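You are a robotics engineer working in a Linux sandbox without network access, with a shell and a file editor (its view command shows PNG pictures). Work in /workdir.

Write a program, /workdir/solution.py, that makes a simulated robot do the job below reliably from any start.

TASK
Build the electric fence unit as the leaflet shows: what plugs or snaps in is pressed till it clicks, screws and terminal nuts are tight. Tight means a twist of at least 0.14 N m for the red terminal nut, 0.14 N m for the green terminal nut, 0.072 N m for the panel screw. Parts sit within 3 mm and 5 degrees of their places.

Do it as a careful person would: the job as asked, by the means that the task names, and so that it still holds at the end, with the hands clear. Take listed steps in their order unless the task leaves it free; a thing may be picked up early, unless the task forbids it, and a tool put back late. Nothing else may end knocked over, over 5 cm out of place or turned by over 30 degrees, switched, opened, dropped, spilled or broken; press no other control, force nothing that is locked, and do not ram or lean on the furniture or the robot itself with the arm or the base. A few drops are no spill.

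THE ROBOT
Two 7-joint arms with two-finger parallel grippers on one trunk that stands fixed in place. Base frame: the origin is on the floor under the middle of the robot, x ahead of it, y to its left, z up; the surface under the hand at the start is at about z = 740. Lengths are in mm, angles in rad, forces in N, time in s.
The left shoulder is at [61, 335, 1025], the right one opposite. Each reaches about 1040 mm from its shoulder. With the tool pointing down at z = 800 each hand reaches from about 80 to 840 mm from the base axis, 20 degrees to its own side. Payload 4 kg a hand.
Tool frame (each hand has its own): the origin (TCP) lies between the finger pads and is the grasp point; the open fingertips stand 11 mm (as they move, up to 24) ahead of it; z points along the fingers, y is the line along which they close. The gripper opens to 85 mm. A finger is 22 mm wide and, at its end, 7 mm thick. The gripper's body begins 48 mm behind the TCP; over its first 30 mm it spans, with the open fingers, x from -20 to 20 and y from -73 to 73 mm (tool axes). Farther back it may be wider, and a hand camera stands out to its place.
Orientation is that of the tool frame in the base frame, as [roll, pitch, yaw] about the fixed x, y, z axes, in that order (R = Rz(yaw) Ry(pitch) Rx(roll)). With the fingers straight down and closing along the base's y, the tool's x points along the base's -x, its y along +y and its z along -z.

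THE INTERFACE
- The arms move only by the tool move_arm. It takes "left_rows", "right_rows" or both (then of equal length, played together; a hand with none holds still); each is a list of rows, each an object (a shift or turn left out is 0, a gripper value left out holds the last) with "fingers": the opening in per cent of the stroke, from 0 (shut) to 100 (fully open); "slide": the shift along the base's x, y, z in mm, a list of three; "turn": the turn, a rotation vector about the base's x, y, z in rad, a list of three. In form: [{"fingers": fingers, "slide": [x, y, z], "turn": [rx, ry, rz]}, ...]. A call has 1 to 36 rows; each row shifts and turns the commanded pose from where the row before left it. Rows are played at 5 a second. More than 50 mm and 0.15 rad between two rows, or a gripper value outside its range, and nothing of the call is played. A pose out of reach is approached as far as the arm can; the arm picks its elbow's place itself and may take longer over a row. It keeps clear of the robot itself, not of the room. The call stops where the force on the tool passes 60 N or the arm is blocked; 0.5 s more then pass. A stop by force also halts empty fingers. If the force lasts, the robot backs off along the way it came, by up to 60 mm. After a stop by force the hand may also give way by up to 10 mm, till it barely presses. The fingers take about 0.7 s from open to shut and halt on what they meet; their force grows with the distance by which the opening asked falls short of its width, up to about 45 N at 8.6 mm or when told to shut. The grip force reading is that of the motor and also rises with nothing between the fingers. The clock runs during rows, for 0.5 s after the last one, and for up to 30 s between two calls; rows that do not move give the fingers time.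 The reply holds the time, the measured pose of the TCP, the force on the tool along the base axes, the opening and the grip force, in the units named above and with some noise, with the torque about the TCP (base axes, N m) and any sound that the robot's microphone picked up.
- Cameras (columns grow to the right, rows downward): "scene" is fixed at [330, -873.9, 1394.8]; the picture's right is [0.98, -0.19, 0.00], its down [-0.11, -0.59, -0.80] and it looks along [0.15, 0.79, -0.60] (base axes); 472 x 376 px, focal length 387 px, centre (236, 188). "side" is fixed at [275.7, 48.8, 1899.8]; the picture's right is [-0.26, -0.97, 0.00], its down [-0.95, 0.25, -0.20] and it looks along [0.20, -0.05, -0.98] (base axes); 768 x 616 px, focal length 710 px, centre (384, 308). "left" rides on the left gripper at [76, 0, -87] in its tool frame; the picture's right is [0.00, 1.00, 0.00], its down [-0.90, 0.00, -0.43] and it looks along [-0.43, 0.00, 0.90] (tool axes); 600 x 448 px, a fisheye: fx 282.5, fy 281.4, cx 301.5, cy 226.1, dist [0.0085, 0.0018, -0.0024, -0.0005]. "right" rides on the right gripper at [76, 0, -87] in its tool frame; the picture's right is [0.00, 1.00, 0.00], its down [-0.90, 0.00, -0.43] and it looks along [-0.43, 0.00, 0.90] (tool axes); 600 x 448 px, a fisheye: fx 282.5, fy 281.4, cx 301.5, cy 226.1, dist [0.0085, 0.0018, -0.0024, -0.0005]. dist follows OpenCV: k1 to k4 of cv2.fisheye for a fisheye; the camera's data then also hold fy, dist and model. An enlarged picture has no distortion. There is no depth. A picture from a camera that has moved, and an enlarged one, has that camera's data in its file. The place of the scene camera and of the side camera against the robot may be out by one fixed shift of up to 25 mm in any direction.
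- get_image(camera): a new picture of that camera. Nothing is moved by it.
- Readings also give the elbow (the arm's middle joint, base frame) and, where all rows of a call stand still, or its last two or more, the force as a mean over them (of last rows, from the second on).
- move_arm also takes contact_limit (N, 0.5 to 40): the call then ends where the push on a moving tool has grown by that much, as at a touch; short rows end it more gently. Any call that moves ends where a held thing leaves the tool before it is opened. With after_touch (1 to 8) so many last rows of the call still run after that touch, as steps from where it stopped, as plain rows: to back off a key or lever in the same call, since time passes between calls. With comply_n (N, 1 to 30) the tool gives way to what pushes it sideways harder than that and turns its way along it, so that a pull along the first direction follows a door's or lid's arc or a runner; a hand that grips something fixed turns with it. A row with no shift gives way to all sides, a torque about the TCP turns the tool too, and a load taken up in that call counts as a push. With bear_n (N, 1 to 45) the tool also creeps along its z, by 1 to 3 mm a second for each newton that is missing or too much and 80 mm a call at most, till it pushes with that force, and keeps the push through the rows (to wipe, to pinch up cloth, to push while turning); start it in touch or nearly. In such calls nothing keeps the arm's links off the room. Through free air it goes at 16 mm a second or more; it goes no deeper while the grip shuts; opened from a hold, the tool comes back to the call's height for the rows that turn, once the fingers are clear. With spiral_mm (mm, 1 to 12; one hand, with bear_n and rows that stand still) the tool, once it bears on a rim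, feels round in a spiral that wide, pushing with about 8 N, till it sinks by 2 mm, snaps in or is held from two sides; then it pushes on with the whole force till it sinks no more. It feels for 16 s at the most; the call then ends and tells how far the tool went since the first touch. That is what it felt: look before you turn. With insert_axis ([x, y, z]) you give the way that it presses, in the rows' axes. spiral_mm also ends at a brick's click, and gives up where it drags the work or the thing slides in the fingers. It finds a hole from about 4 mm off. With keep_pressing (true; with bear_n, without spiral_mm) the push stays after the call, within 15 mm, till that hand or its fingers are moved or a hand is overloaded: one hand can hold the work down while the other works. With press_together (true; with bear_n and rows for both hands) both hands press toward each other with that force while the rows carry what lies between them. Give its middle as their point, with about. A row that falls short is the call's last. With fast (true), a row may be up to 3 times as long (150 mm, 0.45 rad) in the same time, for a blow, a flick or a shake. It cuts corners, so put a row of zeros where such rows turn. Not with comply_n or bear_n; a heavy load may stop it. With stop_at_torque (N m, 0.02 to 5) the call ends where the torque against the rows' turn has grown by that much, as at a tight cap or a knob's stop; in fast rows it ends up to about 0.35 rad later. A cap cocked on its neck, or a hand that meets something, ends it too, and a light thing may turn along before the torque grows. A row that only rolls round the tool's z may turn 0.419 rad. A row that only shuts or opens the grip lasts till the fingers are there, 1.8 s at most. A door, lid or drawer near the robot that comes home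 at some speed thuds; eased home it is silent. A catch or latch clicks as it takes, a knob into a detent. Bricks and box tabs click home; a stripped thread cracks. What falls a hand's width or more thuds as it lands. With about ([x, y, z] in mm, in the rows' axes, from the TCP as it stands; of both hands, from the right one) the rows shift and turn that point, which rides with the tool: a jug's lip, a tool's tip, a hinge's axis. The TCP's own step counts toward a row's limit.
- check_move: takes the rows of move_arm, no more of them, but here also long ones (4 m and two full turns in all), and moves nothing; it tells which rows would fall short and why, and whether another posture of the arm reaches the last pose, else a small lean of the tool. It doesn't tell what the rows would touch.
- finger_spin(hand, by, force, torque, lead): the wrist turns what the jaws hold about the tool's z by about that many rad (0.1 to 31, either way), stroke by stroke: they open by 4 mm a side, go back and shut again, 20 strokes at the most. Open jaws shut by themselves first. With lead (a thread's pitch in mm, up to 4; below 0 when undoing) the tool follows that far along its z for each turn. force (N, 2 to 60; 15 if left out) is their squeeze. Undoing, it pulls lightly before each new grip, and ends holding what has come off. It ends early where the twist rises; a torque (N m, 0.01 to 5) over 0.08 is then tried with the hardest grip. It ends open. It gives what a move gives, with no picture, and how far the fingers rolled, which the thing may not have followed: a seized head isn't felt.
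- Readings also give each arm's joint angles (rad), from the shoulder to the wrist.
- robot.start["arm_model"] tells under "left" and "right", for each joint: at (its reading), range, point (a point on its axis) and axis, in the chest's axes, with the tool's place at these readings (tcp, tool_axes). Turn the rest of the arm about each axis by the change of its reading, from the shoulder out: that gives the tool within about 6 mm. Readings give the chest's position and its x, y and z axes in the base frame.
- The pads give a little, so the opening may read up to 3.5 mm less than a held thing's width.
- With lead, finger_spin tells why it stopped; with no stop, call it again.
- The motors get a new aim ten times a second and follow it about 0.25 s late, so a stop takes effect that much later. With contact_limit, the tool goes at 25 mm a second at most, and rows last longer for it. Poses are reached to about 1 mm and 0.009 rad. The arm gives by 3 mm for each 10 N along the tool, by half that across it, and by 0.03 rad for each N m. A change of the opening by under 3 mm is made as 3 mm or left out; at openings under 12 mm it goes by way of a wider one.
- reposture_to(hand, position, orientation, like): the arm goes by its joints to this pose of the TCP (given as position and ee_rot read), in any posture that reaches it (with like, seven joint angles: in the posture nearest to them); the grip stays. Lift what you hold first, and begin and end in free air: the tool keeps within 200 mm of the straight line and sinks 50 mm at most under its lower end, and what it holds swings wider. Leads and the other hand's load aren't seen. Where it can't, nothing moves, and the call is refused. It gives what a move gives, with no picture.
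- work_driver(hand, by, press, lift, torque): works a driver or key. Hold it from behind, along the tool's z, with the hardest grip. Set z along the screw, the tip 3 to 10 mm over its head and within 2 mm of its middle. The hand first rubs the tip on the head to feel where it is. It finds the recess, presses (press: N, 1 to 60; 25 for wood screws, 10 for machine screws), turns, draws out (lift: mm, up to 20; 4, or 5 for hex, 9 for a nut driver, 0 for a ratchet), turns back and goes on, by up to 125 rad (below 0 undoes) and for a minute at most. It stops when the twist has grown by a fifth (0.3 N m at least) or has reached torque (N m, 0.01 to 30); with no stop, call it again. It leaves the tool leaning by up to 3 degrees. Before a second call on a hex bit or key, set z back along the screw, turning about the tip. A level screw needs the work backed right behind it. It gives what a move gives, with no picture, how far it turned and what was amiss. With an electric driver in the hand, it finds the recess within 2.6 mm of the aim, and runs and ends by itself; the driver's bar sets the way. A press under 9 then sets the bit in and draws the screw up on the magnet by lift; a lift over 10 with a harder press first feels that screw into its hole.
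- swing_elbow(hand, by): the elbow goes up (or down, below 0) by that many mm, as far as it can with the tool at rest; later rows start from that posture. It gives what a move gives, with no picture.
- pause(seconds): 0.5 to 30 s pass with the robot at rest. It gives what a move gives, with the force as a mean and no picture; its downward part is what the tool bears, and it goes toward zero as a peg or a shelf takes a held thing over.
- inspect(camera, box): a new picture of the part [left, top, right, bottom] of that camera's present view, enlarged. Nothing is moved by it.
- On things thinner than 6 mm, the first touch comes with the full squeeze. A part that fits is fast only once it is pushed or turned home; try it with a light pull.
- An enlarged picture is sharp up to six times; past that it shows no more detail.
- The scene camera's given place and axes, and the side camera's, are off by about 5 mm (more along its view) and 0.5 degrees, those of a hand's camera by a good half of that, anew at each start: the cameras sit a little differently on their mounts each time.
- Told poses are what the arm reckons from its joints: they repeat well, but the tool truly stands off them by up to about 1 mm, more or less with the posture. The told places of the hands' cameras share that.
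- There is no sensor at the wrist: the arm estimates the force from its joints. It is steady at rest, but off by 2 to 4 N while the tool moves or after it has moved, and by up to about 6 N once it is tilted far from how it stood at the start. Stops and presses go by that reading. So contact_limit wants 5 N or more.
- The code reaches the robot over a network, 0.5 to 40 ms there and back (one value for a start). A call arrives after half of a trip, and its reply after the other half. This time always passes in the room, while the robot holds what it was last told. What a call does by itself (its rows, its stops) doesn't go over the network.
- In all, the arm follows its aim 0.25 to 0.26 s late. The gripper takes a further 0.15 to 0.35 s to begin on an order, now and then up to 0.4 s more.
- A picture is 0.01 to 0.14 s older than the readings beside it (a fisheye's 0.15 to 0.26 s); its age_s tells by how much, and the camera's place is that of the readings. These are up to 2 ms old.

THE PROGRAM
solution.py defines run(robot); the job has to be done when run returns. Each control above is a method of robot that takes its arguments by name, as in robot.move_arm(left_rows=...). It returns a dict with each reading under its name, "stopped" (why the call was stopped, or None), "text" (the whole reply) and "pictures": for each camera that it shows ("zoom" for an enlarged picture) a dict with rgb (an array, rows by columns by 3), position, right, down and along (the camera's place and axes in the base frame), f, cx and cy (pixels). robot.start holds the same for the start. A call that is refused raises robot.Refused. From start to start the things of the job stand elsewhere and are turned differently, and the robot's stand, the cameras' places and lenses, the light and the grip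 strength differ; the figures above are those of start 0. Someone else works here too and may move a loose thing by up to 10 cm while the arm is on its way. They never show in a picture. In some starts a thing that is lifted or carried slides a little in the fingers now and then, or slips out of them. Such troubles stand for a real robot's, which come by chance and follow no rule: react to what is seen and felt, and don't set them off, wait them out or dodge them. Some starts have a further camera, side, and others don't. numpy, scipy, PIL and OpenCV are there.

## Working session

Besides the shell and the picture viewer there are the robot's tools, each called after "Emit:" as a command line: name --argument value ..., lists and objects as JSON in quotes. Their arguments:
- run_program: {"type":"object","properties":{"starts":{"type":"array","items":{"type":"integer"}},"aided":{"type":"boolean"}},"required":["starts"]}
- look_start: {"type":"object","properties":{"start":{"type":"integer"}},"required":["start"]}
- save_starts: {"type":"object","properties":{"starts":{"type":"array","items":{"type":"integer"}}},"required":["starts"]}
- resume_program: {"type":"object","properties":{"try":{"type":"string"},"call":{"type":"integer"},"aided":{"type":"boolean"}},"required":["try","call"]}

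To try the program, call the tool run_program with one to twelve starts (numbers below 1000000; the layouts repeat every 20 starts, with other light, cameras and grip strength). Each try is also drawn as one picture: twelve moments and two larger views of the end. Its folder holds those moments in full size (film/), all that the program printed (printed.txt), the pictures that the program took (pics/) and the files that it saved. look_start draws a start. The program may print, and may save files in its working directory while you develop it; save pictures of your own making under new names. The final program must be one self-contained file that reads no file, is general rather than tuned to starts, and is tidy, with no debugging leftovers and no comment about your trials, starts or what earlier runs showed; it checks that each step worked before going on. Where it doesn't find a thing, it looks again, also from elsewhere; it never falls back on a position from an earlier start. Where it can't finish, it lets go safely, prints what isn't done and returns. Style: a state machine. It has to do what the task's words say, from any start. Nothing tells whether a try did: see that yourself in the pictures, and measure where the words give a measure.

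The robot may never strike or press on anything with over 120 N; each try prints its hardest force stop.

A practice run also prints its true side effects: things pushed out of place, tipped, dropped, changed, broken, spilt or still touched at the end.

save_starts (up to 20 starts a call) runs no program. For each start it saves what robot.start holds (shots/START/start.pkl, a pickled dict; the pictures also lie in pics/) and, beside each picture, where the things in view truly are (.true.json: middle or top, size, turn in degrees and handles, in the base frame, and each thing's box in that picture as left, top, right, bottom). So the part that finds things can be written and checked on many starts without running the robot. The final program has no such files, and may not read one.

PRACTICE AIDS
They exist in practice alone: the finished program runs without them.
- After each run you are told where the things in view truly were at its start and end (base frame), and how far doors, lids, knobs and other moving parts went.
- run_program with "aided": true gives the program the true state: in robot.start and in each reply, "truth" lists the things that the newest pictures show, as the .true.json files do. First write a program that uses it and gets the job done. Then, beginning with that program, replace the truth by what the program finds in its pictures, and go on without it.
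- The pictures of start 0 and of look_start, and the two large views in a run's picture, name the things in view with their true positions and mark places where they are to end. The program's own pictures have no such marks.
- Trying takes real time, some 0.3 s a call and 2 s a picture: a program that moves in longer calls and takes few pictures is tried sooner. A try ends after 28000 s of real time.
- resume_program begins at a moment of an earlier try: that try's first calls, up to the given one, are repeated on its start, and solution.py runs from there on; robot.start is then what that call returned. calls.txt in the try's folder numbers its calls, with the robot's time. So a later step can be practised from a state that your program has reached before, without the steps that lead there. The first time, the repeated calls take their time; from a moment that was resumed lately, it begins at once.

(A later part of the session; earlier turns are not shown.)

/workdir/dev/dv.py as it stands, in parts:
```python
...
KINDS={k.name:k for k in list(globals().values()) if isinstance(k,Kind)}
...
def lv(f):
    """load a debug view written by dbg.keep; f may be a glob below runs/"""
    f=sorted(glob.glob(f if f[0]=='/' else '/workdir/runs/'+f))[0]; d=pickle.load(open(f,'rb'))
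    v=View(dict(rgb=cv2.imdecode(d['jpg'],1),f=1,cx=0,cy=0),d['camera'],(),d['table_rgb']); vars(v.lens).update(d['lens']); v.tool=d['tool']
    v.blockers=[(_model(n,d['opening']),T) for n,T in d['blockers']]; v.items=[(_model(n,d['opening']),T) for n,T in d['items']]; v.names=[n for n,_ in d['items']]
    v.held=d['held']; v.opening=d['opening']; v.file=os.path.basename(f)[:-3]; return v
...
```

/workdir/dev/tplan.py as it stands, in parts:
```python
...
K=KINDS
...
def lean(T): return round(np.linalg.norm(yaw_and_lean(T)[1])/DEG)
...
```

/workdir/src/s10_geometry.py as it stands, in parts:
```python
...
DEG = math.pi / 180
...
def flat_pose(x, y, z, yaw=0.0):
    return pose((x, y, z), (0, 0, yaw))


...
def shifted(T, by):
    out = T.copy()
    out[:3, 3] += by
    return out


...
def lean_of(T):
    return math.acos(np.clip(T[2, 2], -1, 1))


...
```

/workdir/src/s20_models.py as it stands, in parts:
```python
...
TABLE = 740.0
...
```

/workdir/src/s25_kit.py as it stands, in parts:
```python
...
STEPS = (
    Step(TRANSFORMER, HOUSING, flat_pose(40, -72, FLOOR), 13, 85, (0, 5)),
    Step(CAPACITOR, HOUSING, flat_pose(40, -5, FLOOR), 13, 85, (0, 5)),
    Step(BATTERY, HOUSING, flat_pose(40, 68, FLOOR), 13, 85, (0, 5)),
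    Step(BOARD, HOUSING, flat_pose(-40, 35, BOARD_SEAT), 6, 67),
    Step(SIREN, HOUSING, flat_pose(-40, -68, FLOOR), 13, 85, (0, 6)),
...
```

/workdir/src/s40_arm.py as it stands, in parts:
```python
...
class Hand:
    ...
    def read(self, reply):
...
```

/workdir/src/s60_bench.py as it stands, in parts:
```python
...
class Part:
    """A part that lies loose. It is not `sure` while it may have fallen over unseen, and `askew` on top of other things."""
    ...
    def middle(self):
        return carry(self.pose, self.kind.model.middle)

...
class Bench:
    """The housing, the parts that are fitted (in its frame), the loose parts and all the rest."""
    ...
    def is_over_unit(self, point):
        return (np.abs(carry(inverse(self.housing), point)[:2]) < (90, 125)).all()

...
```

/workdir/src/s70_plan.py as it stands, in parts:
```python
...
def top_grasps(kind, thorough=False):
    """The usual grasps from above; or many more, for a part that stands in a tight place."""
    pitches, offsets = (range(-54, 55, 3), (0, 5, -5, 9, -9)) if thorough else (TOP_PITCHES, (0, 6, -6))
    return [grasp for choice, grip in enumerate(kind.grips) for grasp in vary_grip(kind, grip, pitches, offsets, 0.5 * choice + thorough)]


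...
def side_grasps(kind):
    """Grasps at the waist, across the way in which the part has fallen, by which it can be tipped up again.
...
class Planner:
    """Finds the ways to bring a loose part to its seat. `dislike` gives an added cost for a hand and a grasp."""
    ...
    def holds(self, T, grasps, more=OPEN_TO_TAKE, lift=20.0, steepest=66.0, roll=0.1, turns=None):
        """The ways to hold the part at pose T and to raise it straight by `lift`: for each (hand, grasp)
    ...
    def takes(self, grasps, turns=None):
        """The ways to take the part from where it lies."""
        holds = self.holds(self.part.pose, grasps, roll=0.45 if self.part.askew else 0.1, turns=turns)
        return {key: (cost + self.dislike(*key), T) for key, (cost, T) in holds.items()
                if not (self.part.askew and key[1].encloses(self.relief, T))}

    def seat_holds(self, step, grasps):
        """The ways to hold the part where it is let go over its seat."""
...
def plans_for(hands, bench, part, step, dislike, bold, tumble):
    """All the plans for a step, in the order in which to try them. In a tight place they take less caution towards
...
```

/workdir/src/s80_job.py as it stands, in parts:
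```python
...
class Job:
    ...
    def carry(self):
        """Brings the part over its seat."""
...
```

View /workdir/pics/m.png

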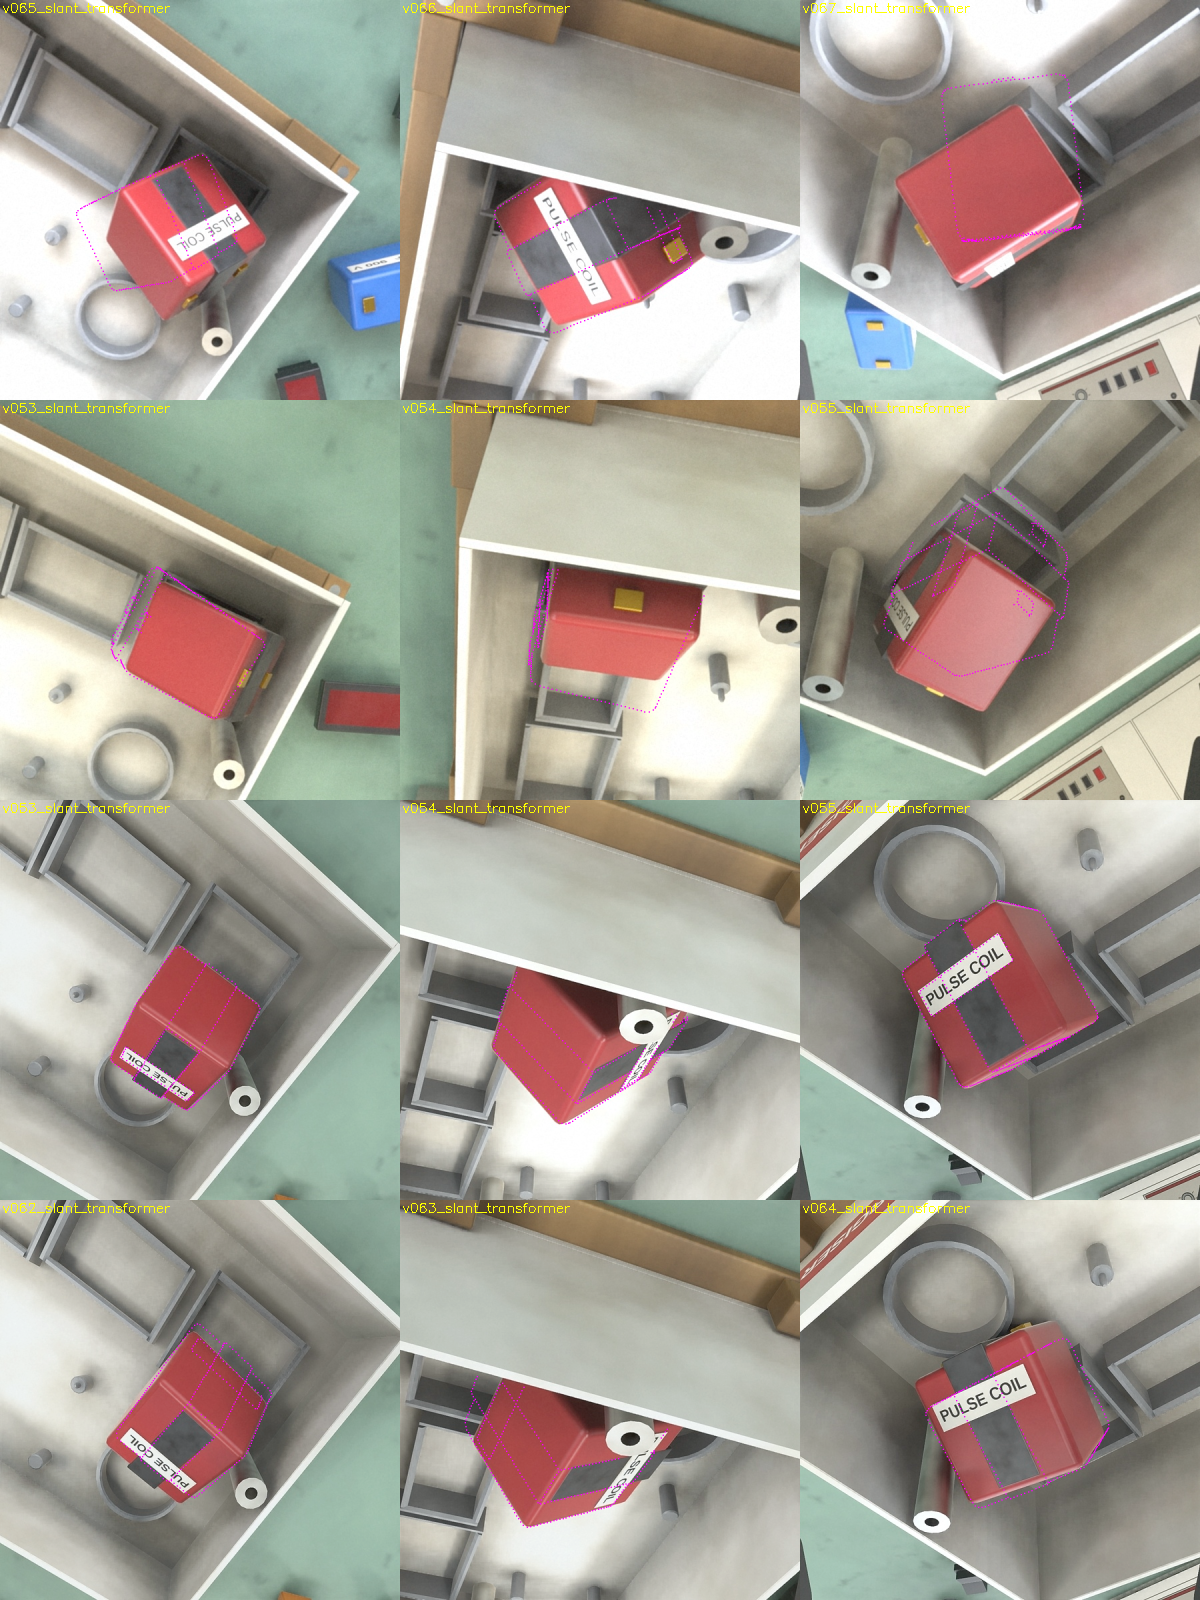

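```bash
cd /workdir; F='rest [0-9]\| stock \|holds\|== \(recover\|choose\|search\|sight\|prepare\|approach\|take\|carry\|align\|insert\|release\)\|sighting\|askew [0-9]\|hidden\|rough [0-9]'; echo "### 170 lamp"; awk '/== choose lamp/{p=1} /== choose display/{p=0} p' runs/037_start170/log.txt | grep -v "^ *~" | grep -v "$F" | cut -c1-170 | head -50;  echo "### 176 red fuse"; awk '/== choose red fuse/{p=1} /== choose yellow/{p=0} p' runs/037_start176/log.txt | grep -v "^ *~" | grep -v "$F" | cut -c1-170 | head -50
```

```text
### 170 lamp
1585   sight [ 0.69  0.78 -1.28] 0.0 lean 0 0.93
1585   plan right direct  cost 0.7 grasp 0.0 15 lean [-0.    0.11  0.  ] [-0.  0.  0.]
1588   hover [-0.04 -0.46  0.29] 0.0 0.96
1600 DROP lamp way [ -42.65 -147.    107.37]
1600 SETBACK dropped
1625   made out  0.54
1625   sight [ -8.61  -4.44 -13.99] -31.4 lean 99 0.54
1625   plan right via [ 510.52 -166.52] tilt 75  cost 4.7 grasp 1.8 18.1 lean [-4.87  7.02  0.  ] [10.87 10.87  0.  ]
1638   hover [-0.    0.88  0.08] -1.1 0.61
1650   in hand [-0.29  0.66 -0.35] raw -1.4 [5.99 5.08 0.1 ] 0.75 0.76
1658   touch 0.1 False
1675   made out  0.7
1675   sight [-0.97  0.18 -0.13] -1.1 lean 99 0.7
1689   plan left via [550.52 250.52] tilt 75  cost 4.8 grasp 1.8 18.1 lean [-5.78 -7.04  0.  ] [-10.87  10.87   0.  ]
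1694   hover [ 1.49  0.71 -0.41] 0.6 0.8
1708   in hand [-0.29  0.91 -0.52] raw -1.0 [ 0.09  0.35 -0.26] 0.77 0.52
1714   touch -0.1 False
1730   made out  0.64
1730   sight [-1.14 -0.72  0.04] 3.3 lean 99 0.64
1730   plan left via [550.52 250.52] tilt 75  cost 4.0 grasp 1.8 18.1 lean [ 6.98 -5.52  0.  ] [-10.87  10.87   0.  ]
1741   hover [ 0.6   0.2  -0.62] -3.5 0.86
1750   in hand [ 0.07  0.51 -0.41] raw -0.8 [ 0.37  0.16 -0.3 ] 0.77 0.78
1754   touch -0.4 True
1770   made out  0.7
1770   sight [  4.5    5.88 -14.1 ] -85.9 lean 99 0.7
1770   plan left via [550.52 250.52] tilt 75  cost 4.0 grasp 1.8 18.1 lean [ 6.56 -5.92  0.  ] [-10.87  10.87   0.  ]
1781   hover [ 0.24  0.58 -0.64] -2.1 0.83
1791   in hand [-0.43  0.83 -0.37] raw -0.8 [-1.45  1.9  -0.08] 0.77 0.78
1796   touch -0.4 True
1812   made out  0.72
1812   sight [-0.63 -0.44 -0.57] 1.3 lean 99 0.72
1812   plan left via [550.52 250.52] tilt 75  cost 4.0 grasp 1.8 18.1 lean [ 6.4  -5.65  0.  ] [-10.87  10.87   0.  ]
1823   hover [ 0.36  0.45 -0.39] -1.6 0.83
1835   in hand [-0.25  0.72 -0.32] raw -0.7 [ 0.85 -0.17 -0.11] 0.77 0.77
1841   touch -0.4 False
1857   made out  0.64
1857   sight [-1.29  0.29 -0.04] 3.5 lean 99 0.64
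1857   plan left via [550.52 250.52] tilt 75  cost 4.0 grasp 1.8 18.1 lean [ 6.77 -5.98  0.  ] [-10.87  10.87   0.  ]
1867   hover [ 0.65  0.06 -0.73] -3.5 0.84
1879   in hand [-0.17  0.86 -0.42] raw -0.7 [-0.28  0.78 -0.45] 0.78 0.78
1884   touch -0.4 True
1900   made out  0.66
1900   sight [  3.8    6.31 -14.09] 66.0 lean 99 0.66
1900   plan left via [550.52 250.52] tilt 75  cost 3.9 grasp 1.8 18.1 lean [ 6.41 -5.9   0.  ] [-10.87  10.87   0.  ]
1911   hover [ 0.4   0.11 -0.84] -2.8 0.83
1923   in hand [-0.    0.53 -0.45] raw -0.8 [ 0.69  0.   -0.18] 0.76 0.76
1927   touch -0.5 True
1943   made out  0.67
1943   sight [  3.98   5.97 -14.17] 174.3 lean 99 0.67
1943   plan left via [550.52 250.52] tilt 75  cost 4.0 grasp 1.8 18.1 lean [ 6.73 -5.6   0.  ] [-10.87  10.87   0.  ]
### 176 red fuse
854   sight [-0.41 -0.56 -0.29] 2.7 lean 0 0.83
854   plan right direct  cost 1.9 grasp 1.2 19 lean [0.04 0.02 0.  ] [-0.  0.  0.]
868 DROP red fuse way [-107.7  -105.45  103.72]
868 SETBACK dropped
896   made out  0.81
896   sight [-0.45  0.12 -1.18] -0.3 lean 89 0.81
896   plan right via [ 523.52 -228.39] tilt 89 rough cost 2.3 grasp 0.7 23 lean [-0.  0.  0.] [-0.  0.  0.]
920   hover [0.85 0.21 0.8 ] 0.3 0.73
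934   in hand [-0.35 -0.28  0.44] raw 1.7 [-0.21 -3.86  7.43] 0.92 0.92
937   touch -3.4 True
952   made out  0.9
952   sight [-0.54 -0.09 -0.83] -0.3 lean 90 0.9
952   plan right via [ 529.42 -210.58] tilt 90  cost 2.1 grasp 1.8 19.0 lean [-0.29 -0.16  0.  ] [-0.  0.  0.]
966   hover [-0.03 -0.01  0.12] 0.3 0.92
980   in hand [-0.53  0.2  -0.01] raw -0.2 [-0.59  0.71  0.12] 0.9 0.93
986   touch -0.9 True
1001   made out  0.96
1001   sight [-0.17 -0.04 -0.2 ] -0.2 lean 91 0.96
1001   plan right via [ 529.42 -210.58] tilt 90  cost 2.0 grasp 1.8 19.0 lean [ 0.58 -0.14  0.  ] [-0.  0.  0.]
1013   hover [ 0.15  0.27 -0.29] -0.0 0.96
1020   in hand [-0.2   0.27 -0.09] raw -0.6 [-0.73  0.79  0.17] 0.95 0.94
1026   touch -0.7 True
1041   made out  0.94
1041   sight [-0.31  0.15 -0.11] 0.3 lean 91 0.94
1041   plan right via [ 529.42 -210.58] tilt 90  cost 2.1 grasp 1.8 19.0 lean [ 0.72 -1.09  0.  ] [-0.  0.  0.]
1053   hover [0.69 0.16 0.6 ] 0.1 0.96
1064   in hand [ 0.18  0.05 -0.21] raw -0.9 [-1.22  1.19 -0.1 ] 0.96 0.95
1069   touch -0.5 False
1084   made out  0.93
1084   sight [-0.24  0.45 -0.33] -0.5 lean 90 0.93
1084   plan right via [ 529.42 -210.58] tilt 90  cost 2.0 grasp 1.8 19.0 lean [ 0.56 -0.04  0.  ] [-0.  0.  0.]
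1096   hover [ 0.44  0.18 -0.26] -0.1 0.96
1103   in hand [ 0.52 -0.58 -0.19] raw -1.0 [-0.91  0.61 -0.3 ] 0.95 0.73
1109   touch -0.7 True
1124   made out  0.94
1124   sight [ 0.04  0.14 -0.63] -0.8 lean 89 0.94
1124   plan right via [ 529.42 -210.58] tilt 90  cost 2.1 grasp 1.8 19.0 lean [-0.25  0.85  0.  ] [-0.  0.  0.]
1135   hover [-0.23 -0.33 -0.96] 0.4 0.96
1144   in hand [ 0.64 -0.24 -0.17] raw -0.4 [-0.03 -0.37 -0.44] 0.95 0.75
1148   touch -1.1 True
1163   made out  0.95
1163   sight [-0.07  0.27 -0.27] -0.1 lean 90 0.95
1163   plan right via [ 529.42 -210.58] tilt 90  cost 2.0 grasp 1.8 19.0 lean [ 0.29 -0.12  0.  ] [-0.  0.  0.]
1175   hover [ 0.4  -0.2  -0.41] 0.2 0.96
1186   in hand [ 0.47 -0.11 -0.15] raw -0.4 [-0.51  0.58  0.14] 0.89 0.86
1191   touch -0.9 True
1206   made out  0.91
1206   sight [ 0.14  0.14 -0.99] -1.3 lean 89 0.91
1206   plan right via [ 529.42 -210.58] tilt 90  cost 5.1 grasp 4.8 19.0 lean [-0.47  1.16  0.  ] [-0.  0.  0.]
1218   hover [-0.44 -0.21 -0.86] 0.8 0.97
```

```bash
cd /workdir; F='rest [0-9]\| stock \|holds\|== \(recover\|choose\|search\|sight\|prepare\|approach\|take\|carry\|align\|insert\|release\)\|sighting\|hidden\|rough [0-9]'; echo "### 167 cap"; awk '/== choose capacitor/{p=1} /== choose battery/{p=0} p' runs/037_start167/log.txt | grep -v "^ *~" | grep -v "$F" | cut -c1-170 | head -32;  echo "### 167 board"; awk '/== choose board/{p=1} /== choose siren/{p=0} p' runs/037_start167/log.txt | grep -v "^ *~" | grep -v "$F" | cut -c1-170 | head -50; sed -n '/^class Solid/,$p' src/s10_geometry.py
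```

```text
### 167 cap
197   sight [-0.09  0.15  0.3 ] 0.4 lean 0 0.84
202   plan left direct  cost 2.4 grasp 0.8 30 lean [ 0.15 -0.04  0.  ] [0. 0. 0.]
206   hover [ 0.72 -0.41  0.69] -0.5 0.93
220 DROP capacitor way [ 40.58  -5.17 119.59]
220 SETBACK dropped
244     askew 155:10.7/0.47 93:7.8/0.27 24:5.9/0.18 98:5.2/0.18 113:4.9/0.18 140:4.7/0.17
244   made out askew 0.57
244   sight [-8.52 -3.72 26.92] -87.6 lean 155 0.57
278   plan right via [ 571.48 -258.31] tilt 155 rough cost 3.3 grasp 0.1 31 lean [ -0. -12.   0.] [ -0. -12.   0.]
287 SETBACK the fingers met something beside the capacitor
316     askew 92:7.6/0.27 157:5.3/0.19 49:4.7/0.16 110:4.4/0.14 158:4.4/0.16 137:4.0/0.15
316   made out askew 0.37
316   sight [ -1.24 -21.79   9.02] 88.1 lean 92 0.37
316 SETBACK the capacitor is not where it was thought to be
370     askew 155:10.1/0.43 148:6.3/0.27 158:5.4/0.19 155:4.8/0.17 68:4.6/0.16 98:4.2/0.15
370   made out askew 0.53
370   sight [-9.1  -5.77 26.86] -107.9 lean 155 0.53
403   plan right via [ 588.15 -266.64] tilt 155 rough cost 4.4 grasp 0.6 31 lean [  0. -12.   0.] [8.49 8.49 0.  ]
417 SETBACK the fingers met something beside the capacitor
448     askew 91:7.5/0.27 26:5.6/0.20 157:4.9/0.18 153:4.7/0.18 130:4.5/0.16 49:4.3/0.15
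448   made out askew 0.37
448   sight [ -1.58 -20.73   8.97] 87.7 lean 91 0.37
448 SETBACK the capacitor is not where it was thought to be
502     askew 91:7.2/0.26 157:5.1/0.18 97:5.0/0.17 152:4.6/0.18 178:4.2/0.15 156:4.1/0.13
502   made out askew 0.36
502   sight [ -1.25 -20.76   8.52] 87.5 lean 91 0.36
502 SETBACK the capacitor is not where it was thought to be
557     askew 91:7.4/0.26 147:6.3/0.28 101:6.0/0.21 157:5.0/0.18 153:4.4/0.17 49:4.3/0.15
557   made out askew 0.36
557   sight [ -1.35 -20.88   8.62] 86.8 lean 91 0.36
557 SETBACK the capacitor is not where it was thought to be
590 == survey capacitor
### 167 board
1333   sight [0.01 0.11 0.2 ] 0.0 lean 0 0.72
1333   plan left direct  cost 0.3 grasp 0.0 28 lean [-0.01  0.01  0.  ] [0. 0. 0.]
1336   hover [-0.07  0.1  -0.58] -0.1 0.59
1348 DROP board lift [-91.06 337.29  57.2 ]
1348 SETBACK dropped
1372   made out  0.65
1372   sight [-0.48 -0.16  0.07] -0.3 lean 0 0.65
1372   plan left direct  cost 0.3 grasp 0.0 28 lean [-0.36  0.07  0.  ] [0. 0. 0.]
1376   hover [-0.39  0.06 -1.22] 0.2 0.59
1390   in hand [ 0.44 -0.13 -1.09] raw -1.5 [-0.21  0.1   0.02] 0.88 0.88
1390   parent [-0.33 -0.32 -0.39] -0.03 0.71
1395   touch -0.4 True
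1397   pressed 0 -0.4 False [ 0.76 -0.74 -0.4 ]
1400 == secure board
1400 == verify board
1402   parent [-0.06  0.18 -0.17] -0.02 0.73
1402   verify board [ 0.56 -0.79 -0.92] [ 0.01 -0.04  0.08] 0.83
class Solid:
    """A convex piece. `edges` is "all", "outline" (a smooth body) or "none" (it only hides)."""

    def __init__(self, points, colour, edges="all"):
        hull = ConvexHull(np.asarray(points, float))
        self.colour, self.volume = colour, hull.volume
        self.corners = hull.points[hull.vertices]
        _, first, face = np.unique(np.round(hull.equations, 4) + 0.0, axis=0,
                                   return_index=True, return_inverse=True)
        face = face.ravel()
        self.planes = hull.equations[first]
        self.edges = []
        for i, simplex in enumerate(hull.simplices if edges != "none" else []):
            for k, j in enumerate(hull.neighbors[i]):
                if j > i and face[i] != face[j]:
                    a, b = hull.points[np.delete(simplex, k)]
                    na, nb = self.planes[face[i], :3], self.planes[face[j], :3]
                    sharp = edges == "all" and na @ nb < math.cos(35 * DEG)
                    self.edges.append(np.concatenate([a, b, na, nb, [sharp]]))


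def box(sx, sy, z0, z1, colour, at=(0, 0), edges="all"):
    return Solid(np.vstack([rectangle(sx, sy, z0, at), rectangle(sx, sy, z1, at)]), colour, edges)


def rounded_box(sx, sy, z0, z1, radius, colour, at=(0, 0), edges="all"):
    core = np.vstack([rectangle(sx - 2 * radius, sy - 2 * radius, z, at) for z in (z0 + radius, z1 - radius)])
    ball = unit([v for v in itertools.product((-1, 0, 1), repeat=3) if any(v)]) * radius
    return Solid((core[:, None] + ball).reshape(-1, 3), colour, edges)


def turned(profile, colour, at=(0, 0), edges="all", sides=20):
    """A solid of revolution from (diameter, z) pairs."""
    return Solid(np.vstack([circle(d, z, at, sides) for d, z in profile]), colour, edges)


class Model:
    """Convex solids, and closed level lines on them: marks, and the brinks where a top drops off to their right."""

    def __init__(self, solids, marks=(), brinks=()):
        self.solids = list(solids)
        self.planes = np.vstack([s.planes for s in self.solids])
        self.first_plane = np.cumsum([0] + [len(s.planes) for s in self.solids[:-1]])
        self.corners = np.vstack([s.corners for s in self.solids])
        self.low, self.high = self.corners.min(0), self.corners.max(0)
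        self.middle = (self.low + self.high) / 2
        edges = [e for s in self.solids for e in s.edges]
        for line, drops in [(line, False) for line in marks] + [(line, True) for line in brinks]:
            edges += [np.concatenate([a, b, UP, unit(np.cross(b - a, UP)) if drops else UP, [1]])
                      for a, b in zip(line, np.roll(line, -1, 0))]
        self.edges = np.array(edges).reshape(-1, 13)

    def cast(self, eye, ways, margin=0.0):
        """Rays eye + t * way: t of the first hit (inf for none) and the solid that is hit."""
        if len(ways) > 4000:
            return [np.concatenate(part) for part in zip(*(self.cast(eye, half, margin) for half in np.array_split(ways, 2)))]
        slope = ways @ self.planes[:, :3].T
        slope[np.abs(slope) < 1e-9] = 1e-9
        t = -(self.planes[:, :3] @ eye + self.planes[:, 3] - margin) / slope
        enter = np.maximum.reduceat(np.where(slope < 0, t, -np.inf), self.first_plane, 1)
        leave = np.minimum.reduceat(np.where(slope > 0, t, np.inf), self.first_plane, 1)
        enter[(enter > leave) | (leave < 0)] = np.inf
        return enter.min(1), enter.argmin(1)

    def hides(self, eye, points, margin=-0.05):
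        return self.cast(eye, points - eye, margin)[0] < 1

    def gap(self, points):
        """A lower bound of each point's distance from the model; below 0 inside."""
        height = points @ self.planes[:, :3].T + self.planes[:, 3]
        return np.maximum.reduceat(height, self.first_plane, 1).min(1)

    def edge_points(self, spacing):
        """The corners, and points along all the edges."""
        lines = [np.linspace(a, b, math.ceil(np.linalg.norm(b - a) / spacing) + 1)
                 for a, b in zip(self.edges[:, :3], self.edges[:, 3:6])]
        return np.unique(np.round(np.vstack([self.corners, *lines]), 1), axis=0)

    def seen_edges(self, eye, spacing):
        """Points on the edges that show from `eye`, the edges' directions, and how sure each is to show:
        less so a crease between two faces in view, which may be lit alike."""
        a, b = self.edges[:, :3], self.edges[:, 3:6]
        to_eye = unit(eye - (a + b) / 2)
        fa, fb = (self.edges[:, 6:9] * to_eye).sum(1), (self.edges[:, 9:12] * to_eye).sum(1)
        shown = np.where(self.edges[:, 12] > 0, np.maximum(fa, fb) > 0.02, (fa > 0) != (fb > 0))
        crease = (np.minimum(fa, fb) > 0) & (fa != fb)
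        a, b, trust = a[shown], b[shown], np.where(crease[shown], 0.45, 1)
        length = np.linalg.norm(b - a, axis=1)
        count = np.diff(np.floor(np.concatenate([[0], np.cumsum(length)]) / spacing + 0.5)).astype(int)
        which = np.repeat(np.arange(len(a)), count)
        part = (np.arange(len(which)) - np.repeat(np.cumsum(count) - count, count) + 0.5) / count[which]
        points = a[which] + part[:, None] * (b - a)[which]
        free = ~self.hides(eye, points)
        return points[free], unit((b - a)[which])[free], trust[which][free]
```

```bash
cd /workdir; grep -n -A8 "^def slid_to" src/s10_geometry.py; cat dev/tplan.py; sed -n '/^def fit_pose/,$p' src/s30_view.py; grep -n -A16 "^def lamp_model\|^def fuse_model\|^def block_model" src/s20_models.py; awk '/== choose red fuse/{p=1} /== choose yellow/{p=0} p' runs/037_start176/log.txt | grep "holds\|rough [0-9]" | head -12; awk '/== choose lamp/{p=1} /== choose display/{p=0} p' runs/037_start170/log.txt | grep "holds\|rough [0-9]" | head
```

```text
48:def slid_to(T, other, point):
49-    """T, slid over the level and turned about the upright till a point of its frame lies under that of another pose."""
50-    here, there = carry(T, point), carry(other, point)
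51-    return shifted(turned_about(T, here, turn_between(T, other) * UP), (there - here) * (1, 1, 0))
52-
53-
54-def yaw_of(T):
55-    return math.atan2(T[1, 0] - T[0, 1], T[0, 0] + T[1, 1])
56-
from dv import *
import time
K=KINDS
def fake(name):
    h=Hand.__new__(Hand); h.name=name; h.side=1 if name=='left' else -1; h.shoulder=np.array([61,335*h.side,1025.]); h.mount=NOMINAL_MOUNT; return h
hands=[fake('right'),fake('left')]
def load(s):
    H,loose,rack,table,unk=pickle.load(open(f'/workdir/dev/found{s}.pk','rb'))
    b=Bench(); b.housing=H; b.loose=[Part(K[n],T,True) for n,T in loose]; b.rack=rack; b.table=table; b.unknown=unk; b.slots={p.kind:p.pose for p in b.loose if p.kind.stand}; return b
def lean(T): return round(np.linalg.norm(yaw_and_lean(T)[1])/DEG)
def chain(b,part,st):
    out=[]; asides=0
    for _ in range(5):
        p=next(plans_for(hands,b,part,st,lambda h,g:0,True,part.fallen and not part.askew and asides>0),None)
        if p is None: return out+['NONE'],99
        out.append('R'*p.grasp.rough+f'{p.hand.name[0]}{p.cost:.0f}:{lean(p.start@p.grasp.tool)}/{lean(p.goal@p.grasp.tool)}'+('' if p.step.parent else f'>{lean_of(p.goal)/DEG:.0f}'+'s'*(p.step.entry>0)))
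        if p.step.parent: return out,p.cost+10*(len(out)>1)
        part.pose=p.goal; asides+=p.grasp.rough
        if p.grasp.rough:
            if part.askew or asides>1: return out+['aside'],50
            part.pose=shifted(p.goal,-2*UP)
        if 1.95<lean_of(p.goal)<2.2: return out+['tumble'],50
    return out+['LOOP'],99
def plan_all(b,fall=None,rng=None):
    out=[]
    for st in STEPS:
        t=time.time(); parent=b.pose_of(st.parent)
        part=min((p for p in b.loose if p.kind is st.kind),key=lambda p:np.linalg.norm(p.pose[:3,3]-carry(parent,st.seat[:3,3])))
        if fall is None:
            c,cost=chain(b,part,st)
            if cost>8 or '*' in c[0]: out.append(f'{st.kind.name[:5]}:'+','.join(c))
        elif st.kind.name in fall:
            spots=[s for s,r in b.free_spots(b.relief(part),st.kind.size.max()/2+15) if np.linalg.norm(s-part.middle[:2])<160]
            for rest in st.kind.rests[1:]:
                t=time.time(); T=flat_pose(0,0,0,rng.uniform(0,6.28))@rest; part.pose=shifted(T,(*spots[rng.integers(len(spots))],0)-carry(T,st.kind.model.middle)*(1,1,0))
                c,cost=chain(b,part,st); print(f'   {st.kind.name} tilt {lean_of(rest)/DEG:.0f}',*c,f'[{time.time()-t:.0f}s]',flush=True)
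        if st.snaps:
            top=carry(parent@st.seat,st.kind.model.high[2]*UP)
            if not pushing_poses(hands,b.relief(part),top): out.append('nopush:'+st.kind.name)
        b.loose.remove(part); b.fitted.append((st.kind,b.seat_of(st.parent)@st.seat))
    print(' '.join(out),flush=True)
if __name__=='__main__':
  fall=sys.argv[1].split(',') if not sys.argv[1].isdigit() else None
  for s in map(int,sys.argv[1+bool(fall):]):
    b=load(s); print(s,b.housing[:2,3].round(),end=' '); plan_all(b,fall and [n for n in K if any(f in n for f in fall)],np.random.default_rng(s))
def upto(b,n):
    for st in STEPS[:n]:
        seat=carry(b.pose_of(st.parent),st.seat[:3,3])
        b.loose.remove(min((p for p in b.loose if p.kind is st.kind),key=lambda p:np.linalg.norm(p.pose[:3,3]-seat))); b.fitted.append((st.kind,b.seat_of(st.parent)@st.seat))
def picture(b,part=None,out='/workdir/pics/m.png',c=None,half=150):
    import PIL.Image
    r=b.relief(); h=np.clip((r.widened[0]/10-TABLE)*4,0,255).astype(np.uint8); im=np.dstack([h,h,h]); u=(b.unknown>TABLE).repeat(CELL,0).repeat(CELL,1); im[u,2]=0; im[u,0]=np.maximum(im[u,0],100)
    if part is not None:
        i,j=(part.middle[:2]-MAP_CORNER).astype(int); cv2.circle(im,(j,i),18,(0,255,0)); im=im[i-half:i+half,j-half:j+half]
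    return im[::-1,::-1]
def why(b,part,r,n=5,grasps=None):
    rows=[]; kind=part.kind
    for g in grasps or top_grasps(kind):
        for turn in kind.turns:
            tool=part.pose@turn@g.tool; ok=[h.name[0] for h in hands if h.can_take(tool) and h.can_take(shifted(tool,20*UP))]
            if not ok or abs(tool[2,1])>0.1: continue
            p,k=gripper_points(g.width+OPEN_TO_TAKE); w=carry(tool,p)-np.where(k,1,.4)[:,None]*UP
            r.over(w,1); i,j=np.round(w[:,:2]-MAP_CORNER).astype(int).T; e=r.widened[1][i,j]/10-w[:,2]
            rows.append((e.max(),f'w{g.width} lean{yaw_and_lean(tool)[1]/DEG} yaw{yaw_and_lean(tool)[0]/DEG:.0f} {ok} hit{e.max():.1f} tool{p[e.argmax()]} at{w[e.argmax()]-(*part.middle[:2],TABLE)}'))
    for x in sorted(rows)[:n]: print('   ',x[1])
def fit_pose(views, model, T, spread, reach_mm=1.5, axes=LEVEL):
    """Moves a model to the edges in the views. `spread` is how far it may shift along the axes and turn
    about them. Gives the pose, and the share of the model's visible edges that is found there."""
    x, centre = np.zeros(6), carry(T, model.middle)

    def at(x):
        return moved(T, centre, axes, x[:3], x[3:])

    scales = np.array([v.mm_per_pixel(centre) for v in views])
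    reach_mm = max(reach_mm, 3 * scales.min())
    while True:
        reaches = np.maximum(reach_mm / scales, 2)
        outlines = [Outline(v, model, at(x)).snap(round(reach)) for v, reach in zip(views, reaches)]
        weights, counts = np.concatenate([o.weights for o in outlines]), [len(o.weights) for o in outlines]
        if len(weights) < 8:
            return T, 0.0

        def misses(x):
            return np.concatenate([o.misses(at(x)) for o in outlines])

        x = robust_fit(misses, weights, x, spread, np.repeat(reaches / 2, counts), 3)
        if reaches.max() <= 2:
            near = np.abs(misses(x)) < np.repeat(np.maximum(1.2, 0.3 / scales), counts)
            return at(x), near.sum() / sum(o.expected for o in outlines)
        reach_mm *= 0.6
32:def block_model(sx, sy, height, radius, colour, terminal, label, extra=()):
33-    terminals = [box(8, 6, height - 1, height + 1.6, "gold", (0, y)) for y in (terminal, -terminal)]
34-    labels = [box(0.2, 0.8 * sy, label, label + 11, "any", (x, 0)) for x in (sx / 2, -sx / 2)]
35-    return Model([rounded_box(sx, sy, 0, height, radius, colour, edges="outline"), *terminals, *labels, *extra])
36-
37-
38-def siren_model():
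39-    return Model([turned([(39.6, 0), (41.8, 1.2), (41.8, 32.9), (35.6, 36)], "black"),
40-                  turned([(27.7, 35), (27.7, 36.3)], "yellow"), turned([(8, 35), (8, 36.4)], "black")])
41-
42-
43-def board_model():
44-    solids = [box(56, 110, 0, 2, "green"), box(28, 16, 2, 31.5, "metal", (0, 2.9)),
45-              box(12, 22, 2, SOCKET_TOP, "orange", (0, 33.9)), box(22, 11, 2, SOCKET_TOP, "red", (0, -22)),
46-              box(22, 11, 2, SOCKET_TOP, "yellow", (0, -43))]
47-    solids += [turned([(7.5, 2), (7.5, 13)], "any", at, "none", 8) for at in ((21, 33), (-22, 42), (-17, 17), (19, -31))]
48-    return Model(solids, [circle(2.8, 2, (x, y), 10) for x in (24, -24) for y in (51, -51)])
--
56:def fuse_model(colour):
57-    return Model([rounded_box(19, 5, 7, 21, 1.0, colour), plug(14, 3.4, 7, "any")])
58-
59-
60-def relay_model():
61-    return Model([rounded_box(22, 22, 7, 29, 0.9, "orange"), plug(4.2, 14.2, 7, "any")])
62-
63-
64-def panel_model():
65-    z = PANEL_TOP
66-    solids = [box(178, 248, 0, z, "white"), rounded_box(16, 102, 42, 52, 1.5, "black", edges="outline")]
67-    solids += [box(15, 10, z, 43, "black", (0, y), "none") for y in (46, -46)]
68-    solids += [box(5, 236, z - 1, z + 0.1, "red", (-83, 0), "none")]
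69-    solids += [turned([(29.7, z), (29.7, z + 2)], colour, at) for colour, at in STUDS.items()]
70-    solids += [turned([(6, z), (6, 38)], "any", at, "none", 8) for at in (*STUDS.values(), (-52, -46))]
71-    holes = [rectangle(19.8, 13.8, z, at) for at in ROCKER_HOLES] + [circle(5.6, z, at, 12) for at in POSTS]
72-    holes += [rectangle(22.4, 44.4, z, (52, 62)), circle(12.4, z, (-52, -94))]
--
92:def lamp_model():
93-    return Model([turned([(9.6, 0), (12, 1.2), (12, 11)], "black"),
94-                  turned([(15, 11), (18, 12.2), (18, 13.8), (15, 15)], "any"),
95-                  turned([(11, 15), (15, 17.5), (15, 22), (9, 25)], "amber")])
96-
97-
98-def display_model():
99-    return Model([plug(22, 44, 12, "black"), rounded_box(28, 50, 12, 20.3, 0.8, "black"), box(19.2, 42, 19, 20.8, "red")])
100-
101-
102-def nut_model(colour):
103-    return Model([turned([(19.8, 0), (19.8, 4.5)], colour),
104-                  turned([(19.8, 4.5), (25.8, 7), (25.8, 19), (21.8, 21)], colour)])
105-
106-
107-def tip_length(opening):
108-    """How far the fingertips stand ahead of the TCP."""
854   holds 100 64 64
896   holds 0 92 0
896   holds 0 92 0
896   rough 7200 60
952   holds 10 92 0
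1001   holds 6 92 0
1041   holds 6 92 0
1084   holds 6 92 0
1124   holds 6 92 0
1163   holds 6 92 0
1206   holds 2 92 0
1249   holds 8 92 0
1585   holds 56 42 30
1625   holds 64 42 0
1675   holds 122 42 0
1730   holds 135 42 0
1770   holds 135 42 0
1812   holds 132 42 0
1857   holds 135 42 0
1900   holds 135 42 0
1943   holds 132 42 0
1985   holds 132 42 0
```

```bash
cd /workdir/dev; cat > x31.py <<'EOF'
from tplan import *
import zlib
def state(run,n,k=-1):
    f=sorted(glob.glob(f'/workdir/runs/{run}/state_*_{n:02d}.z'))[k]; st=pickle.loads(zlib.decompress(open(f,'rb').read())); b=Bench()
    b.housing, b.rack, b.table, b.unknown, b.clutter = st['housing'], st['rack'], st['table'], st['unknown'], st['clutter']
    b.slots = {K[n]: T for n, T in st['slots'].items()}; b.fitted = [(K[n], T) for n, T in st['fitted']]
    b.loose=[Part(K[n],T,s) for n,T,s in st['loose']]; return b
def case(run,n,j,k=-1):
    b=state(run,n,k); st=STEPS[n]; fs=sorted(glob.glob(f"/workdir/runs/{run}/v*_sight_{st.kind.name.replace(' ','')}.vw")); T=lv(fs[j]).items[0][1]
    ps=[p for p in b.loose if p.kind is st.kind]; part=ps[-1]; part.pose=T; part.askew=b.is_over_unit(part.middle); return b,part,st
def desc(p): return 'R'*p.grasp.rough+f'{p.hand.name[0]}{p.cost:.0f}:{lean(p.start@p.grasp.tool)}/{lean(p.goal@p.grasp.tool)}>{lean_of(p.goal)/DEG:.0f}'+'s'*(p.step.entry>0)
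if __name__=='__main__':
    for k in KINDS.values(): print(k.name,[round(lean_of(r)/DEG) for r in k.rests])
    for run,n,j in (('037_start170',16,2),('037_start176',6,3)):
        b,part,st=case(run,n,j); print(part.middle,lean_of(part.pose)/DEG,'low',carry(part.pose,part.kind.model.corners)[:,2].min())
        print([desc(p) for p in itertools.islice(plans_for(hands,b,part,st,lambda h,g:0,False,False),8)])
        P=Planner(hands,b,part,1,lambda h,g:0); usual=top_grasps(part.kind)+side_grasps(part.kind)
        def pitches(H): return sorted({round(math.degrees(math.acos(-g.tool[2,2]))) for _,g in H})
        print('all',pitches([(0,g) for g in usual]),'takes',pitches(P.takes(usual)),'seats',pitches(P.seat_holds(st,usual)))
        for rest in [flat_pose(0,0,TABLE),*part.kind.rests]:
            H={}
            for y in np.arange(8)*math.pi/4: H.update(P.holds(shifted(flat_pose(0,0,0,y)@rest,(*part.middle[:2],0)),usual))
            print(' rest',round(lean_of(rest)/DEG),pitches(H))
        if part.kind in b.slots: print(' slot',pitches(P.holds(b.slots[part.kind],usual)))
EOF
OMP_NUM_THREADS=1 python3 x31.py
```

```text
housing [0]
transformer [0, 90, 90, 180]
capacitor [0, 90, 90, 168, 180]
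battery [0, 90, 90, 170, 180]
board [0]
siren [0, 90, 135, 180]
relay [0, 36, 90, 90, 180]
red fuse [0, 70, 90, 90, 180]
yellow fuse [0, 70, 90, 90, 180]
panel [0]
screw [0, 79, 180]
red rocker [0, 79, 79, 180]
black rocker [0, 79, 79, 180]
knob [0, 91, 180]
lamp [0, 75, 100, 135, 180]
display [0, 75, 75, 180]
red nut [0, 67, 90, 180]
green nut [0, 67, 90, 180]
[ 499.41 -155.93  749.12] 99.07486477829866 low 739.9577364141848
['l4:9/15>75', 'l4:9/15>75', 'l5:9/15>75', 'l17:59/40>0', 'l17:59/40>0', 'l4:9/15>75', 'l4:9/15>75', 'l18:54/45>0']
all [0, 6, 12, 20, 30, 35, 40, 45, 55, 70, 90, 125, 135, 145, 180] takes [35, 40, 45, 55, 70, 90, 125, 135] seats [0, 6, 12]
 rest 0 [0, 6, 12, 20, 30, 35, 40, 45, 55]
 rest 0 [0, 6, 12, 20, 30, 35, 40, 45, 55]
 rest 75 [12, 20, 30, 35, 40, 45, 55, 70, 90, 125, 135]
 rest 100 [35, 40, 45, 55, 70, 90, 125, 135, 145]
 rest 135 [70, 90, 125, 135, 145, 180]
 rest 180 [125, 135, 145, 180]
[ 521.46 -218.07  741.93] 90.50599168810676 low 739.3028899434798
['r2:1/0>90', 'r3:1/0>90', 'r2:1/0>90', 'r2:1/0>90', 'l6:1/0>90', 'l6:1/0>90', 'l7:1/0>90', 'l6:1/0>90']
all [0, 6, 12, 20, 25, 30, 35, 40, 45, 55, 70, 90, 125, 135, 145, 180] takes [90] seats [0, 6, 12, 20, 25, 30]
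 rest 0 [0, 6, 12, 20, 25, 30, 35, 40, 45, 55]
 rest 0 [0, 6, 12, 20, 25, 30, 35, 40, 45, 55]
 rest 70 [25, 35, 45, 55, 70, 90, 125, 135]
 rest 90 [25, 35, 45, 55, 70, 90, 125, 135, 145]
 rest 90 [35, 45, 55, 70, 90, 125, 135, 145]
 rest 180 [125, 135, 145, 180]
 slot [0, 6, 12, 20, 25, 30, 35, 40, 45, 55]
```

```bash
cd /workdir; sed -n '/^class View/,/^class Outline/p' src/s30_view.py; sed -n '/^def search_pose/,/^def robust_fit/p' src/s30_view.py; grep -c "made out askew" runs/03[0-27]*/log.txt | grep -v ":0" | tr '\n' ' '
```

```text
class View:
    """A picture, the poses of its camera and of the tool, and the (model, pose) pairs that stand in its way."""

    def __init__(self, picture, camera, blockers=(), table_rgb=TABLE_RGB, tool=None):
        self.lens = Lens(picture)
        self.image = Image(picture["rgb"], table_rgb)
        self.camera, self.tool = camera, tool
        self.blockers = list(blockers)

    @property
    def eye(self):
        return self.camera[:3, 3]

    def project(self, points):
        return self.lens.project((points - self.eye) @ self.camera[:3, :3])

    def ray(self, uv):
        return self.lens.ray(uv) @ self.camera[:3, :3].T

    def on_level(self, uv, z):
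        way = self.ray(uv)
        return self.eye + way * (z - self.eye[2]) / np.minimum(way[..., 2:], -1e-3)

    def mm_per_pixel(self, point):
        depth = (point - self.eye) @ self.camera[:3, 2] if self.lens.dist is None else np.linalg.norm(point - self.eye)
        return max(depth, 1.0) / self.lens.f[0]

    def open_to(self, points, margin=1.0):
        """Which points are in the picture with no blocker before them."""
        free = self.lens.shows(self.project(points))
        for model, T in self.blockers:
            back = inverse(T)
            free[free] = ~model.hides(carry(back, self.eye), carry(back, points[free]), margin)
        return free

    def behind(self, blockers):
        """This view with more things in its way."""
        other = copy.copy(self)
        other.blockers = self.blockers + list(blockers)
        return other

    def mask(self, *colours):
        """Which pixels have one of these colours."""
        return self.image.colours & sum(COLOUR_BITS[colour] for colour in colours) > 0

    def index(self, uv):
        column, row = np.moveaxis(np.clip(np.round(uv), 0, self.lens.size - 1).astype(int), -1, 0)
        return row, column

    def has_colour(self, colour, uv):
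        return self.image.colours[self.index(uv)] & COLOUR_BITS[colour] > 0

    def contrast(self, uv, normals, blur):
        """How strongly the colour changes across lines with these normals, as the height of a step."""
        gx, gy = (sample(g, uv) for g in self.image.slopes(blur))
        across = gx * normals[..., :1] + gy * normals[..., 1:]
        along = gy * normals[..., :1] - gx * normals[..., 1:]
        return 2.5 * blur * np.maximum(np.linalg.norm(across, axis=-1) - np.linalg.norm(along, axis=-1), 0)


def sample(image, uv):
    """Bilinear samples of an image at an array of pixel places of any shape."""
    flat = np.asarray(uv, np.float32).reshape(-1, 2)
    grid = np.zeros((len(flat) // 512 + 1, 512, 2), np.float32)
    grid.reshape(-1, 2)[:len(flat)] = flat
    got = cv2.remap(image, grid, None, cv2.INTER_LINEAR, borderMode=cv2.BORDER_REPLICATE)
    return got.reshape(-1, *image.shape[2:])[:len(flat)].reshape(*uv.shape[:-1], *image.shape[2:])


class Outline:
def search_pose(views, model, T, span, axes=LEVEL, beam=10):
    """The pose that lays most of the model's edges on the views' edges. `span` is how far from T it
    may lie along the three axes, and how far it may be turned about the third."""
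    outlines = [o for o in (Outline(v, model, T) for v in views) if o.expected]
    if not outlines:
        return T
    centre = carry(T, model.middle)
    radius = np.linalg.norm(model.high - model.low) / 2
    span = np.array(span, float) * (1, 1, 1, radius)
    pixel = min(o.scale for o in outlines)
    step = max(span.max() / 4, pixel)
    moves = np.array(list(itertools.product(*(np.arange(-n, n + 1) for n in np.round(span / step))))) * step
    nearby = np.array(list(itertools.product(*((-1, 0, 1) if s else (0,) for s in span))))
    while True:
        cos, sin = np.cos(moves[:, 3:] / radius), np.sin(moves[:, 3:] / radius)
        scores = []
        for o in outlines:
            blur = 2.0 ** max(round(math.log2(0.6 * step / o.scale)), 0)
            some = slice(None, None, int(max(blur / 2, o.expected / 250, 1)))
            x, y, z = ((carry(T, o.points[some]) - centre) @ axes).T
            points = moves[:, None, :3] + np.stack([cos * x - sin * y, sin * x + cos * y, z + 0 * cos], -1)
            contrast = o.view.contrast(o.view.project(centre + points @ axes.T), o.normals[some], blur)
            scores.append(np.average(contrast / (contrast + 15), 1, o.trust[some]))
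        best = moves[np.argsort(-np.average(scores, 0, [o.expected for o in outlines]))[:beam]]
        if step <= 1.2 * pixel:
            return moved(T, centre, axes, best[0, :3], UP * best[0, 3] / radius)
        step /= 2
        moves = np.unique((best[:, None] + step * nearby).reshape(-1, 4).round(6), axis=0)


def fit_pose(views, model, T, spread, reach_mm=1.5, axes=LEVEL):
    """Moves a model to the edges in the views. `spread` is how far it may shift along the axes and turn
    about them. Gives the pose, and the share of the model's visible edges that is found there."""
    x, centre = np.zeros(6), carry(T, model.middle)

    def at(x):
        return moved(T, centre, axes, x[:3], x[3:])

    scales = np.array([v.mm_per_pixel(centre) for v in views])
    reach_mm = max(reach_mm, 3 * scales.min())
    while True:
        reaches = np.maximum(reach_mm / scales, 2)
        outlines = [Outline(v, model, at(x)).snap(round(reach)) for v, reach in zip(views, reaches)]
        weights, counts = np.concatenate([o.weights for o in outlines]), [len(o.weights) for o in outlines]
        if len(weights) < 8:
            return T, 0.0

        def misses(x):
            return np.concatenate([o.misses(at(x)) for o in outlines])

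        x = robust_fit(misses, weights, x, spread, np.repeat(reaches / 2, counts), 3)
        if reaches.max() <= 2:
            near = np.abs(misses(x)) < np.repeat(np.maximum(1.2, 0.3 / scales), counts)
            return at(x), near.sum() / sum(o.expected for o in outlines)
        reach_mm *= 0.6
runs/030_start74/log.txt:1 runs/030_start77/log.txt:1 runs/030_start82/log.txt:1 runs/030_start90/log.txt:1 runs/031_start135/log.txt:1 runs/031_start136/log.txt:2 runs/031_start139/log.txt:11 runs/032_start152/log.txt:1 runs/032_start154/log.txt:1 runs/032_start157/log.txt:1 runs/037_start160/log.txt:4 runs/037_start163/log.txt:11 runs/037_start165/log.txt:4 runs/037_start167/log.txt:22 runs/037_start170/log.txt:8 runs/037_start173/log.txt:7 runs/037_start175/log.txt:8 runs/037_start176/log.txt:11 runs/037_start179/log.txt:5 
```

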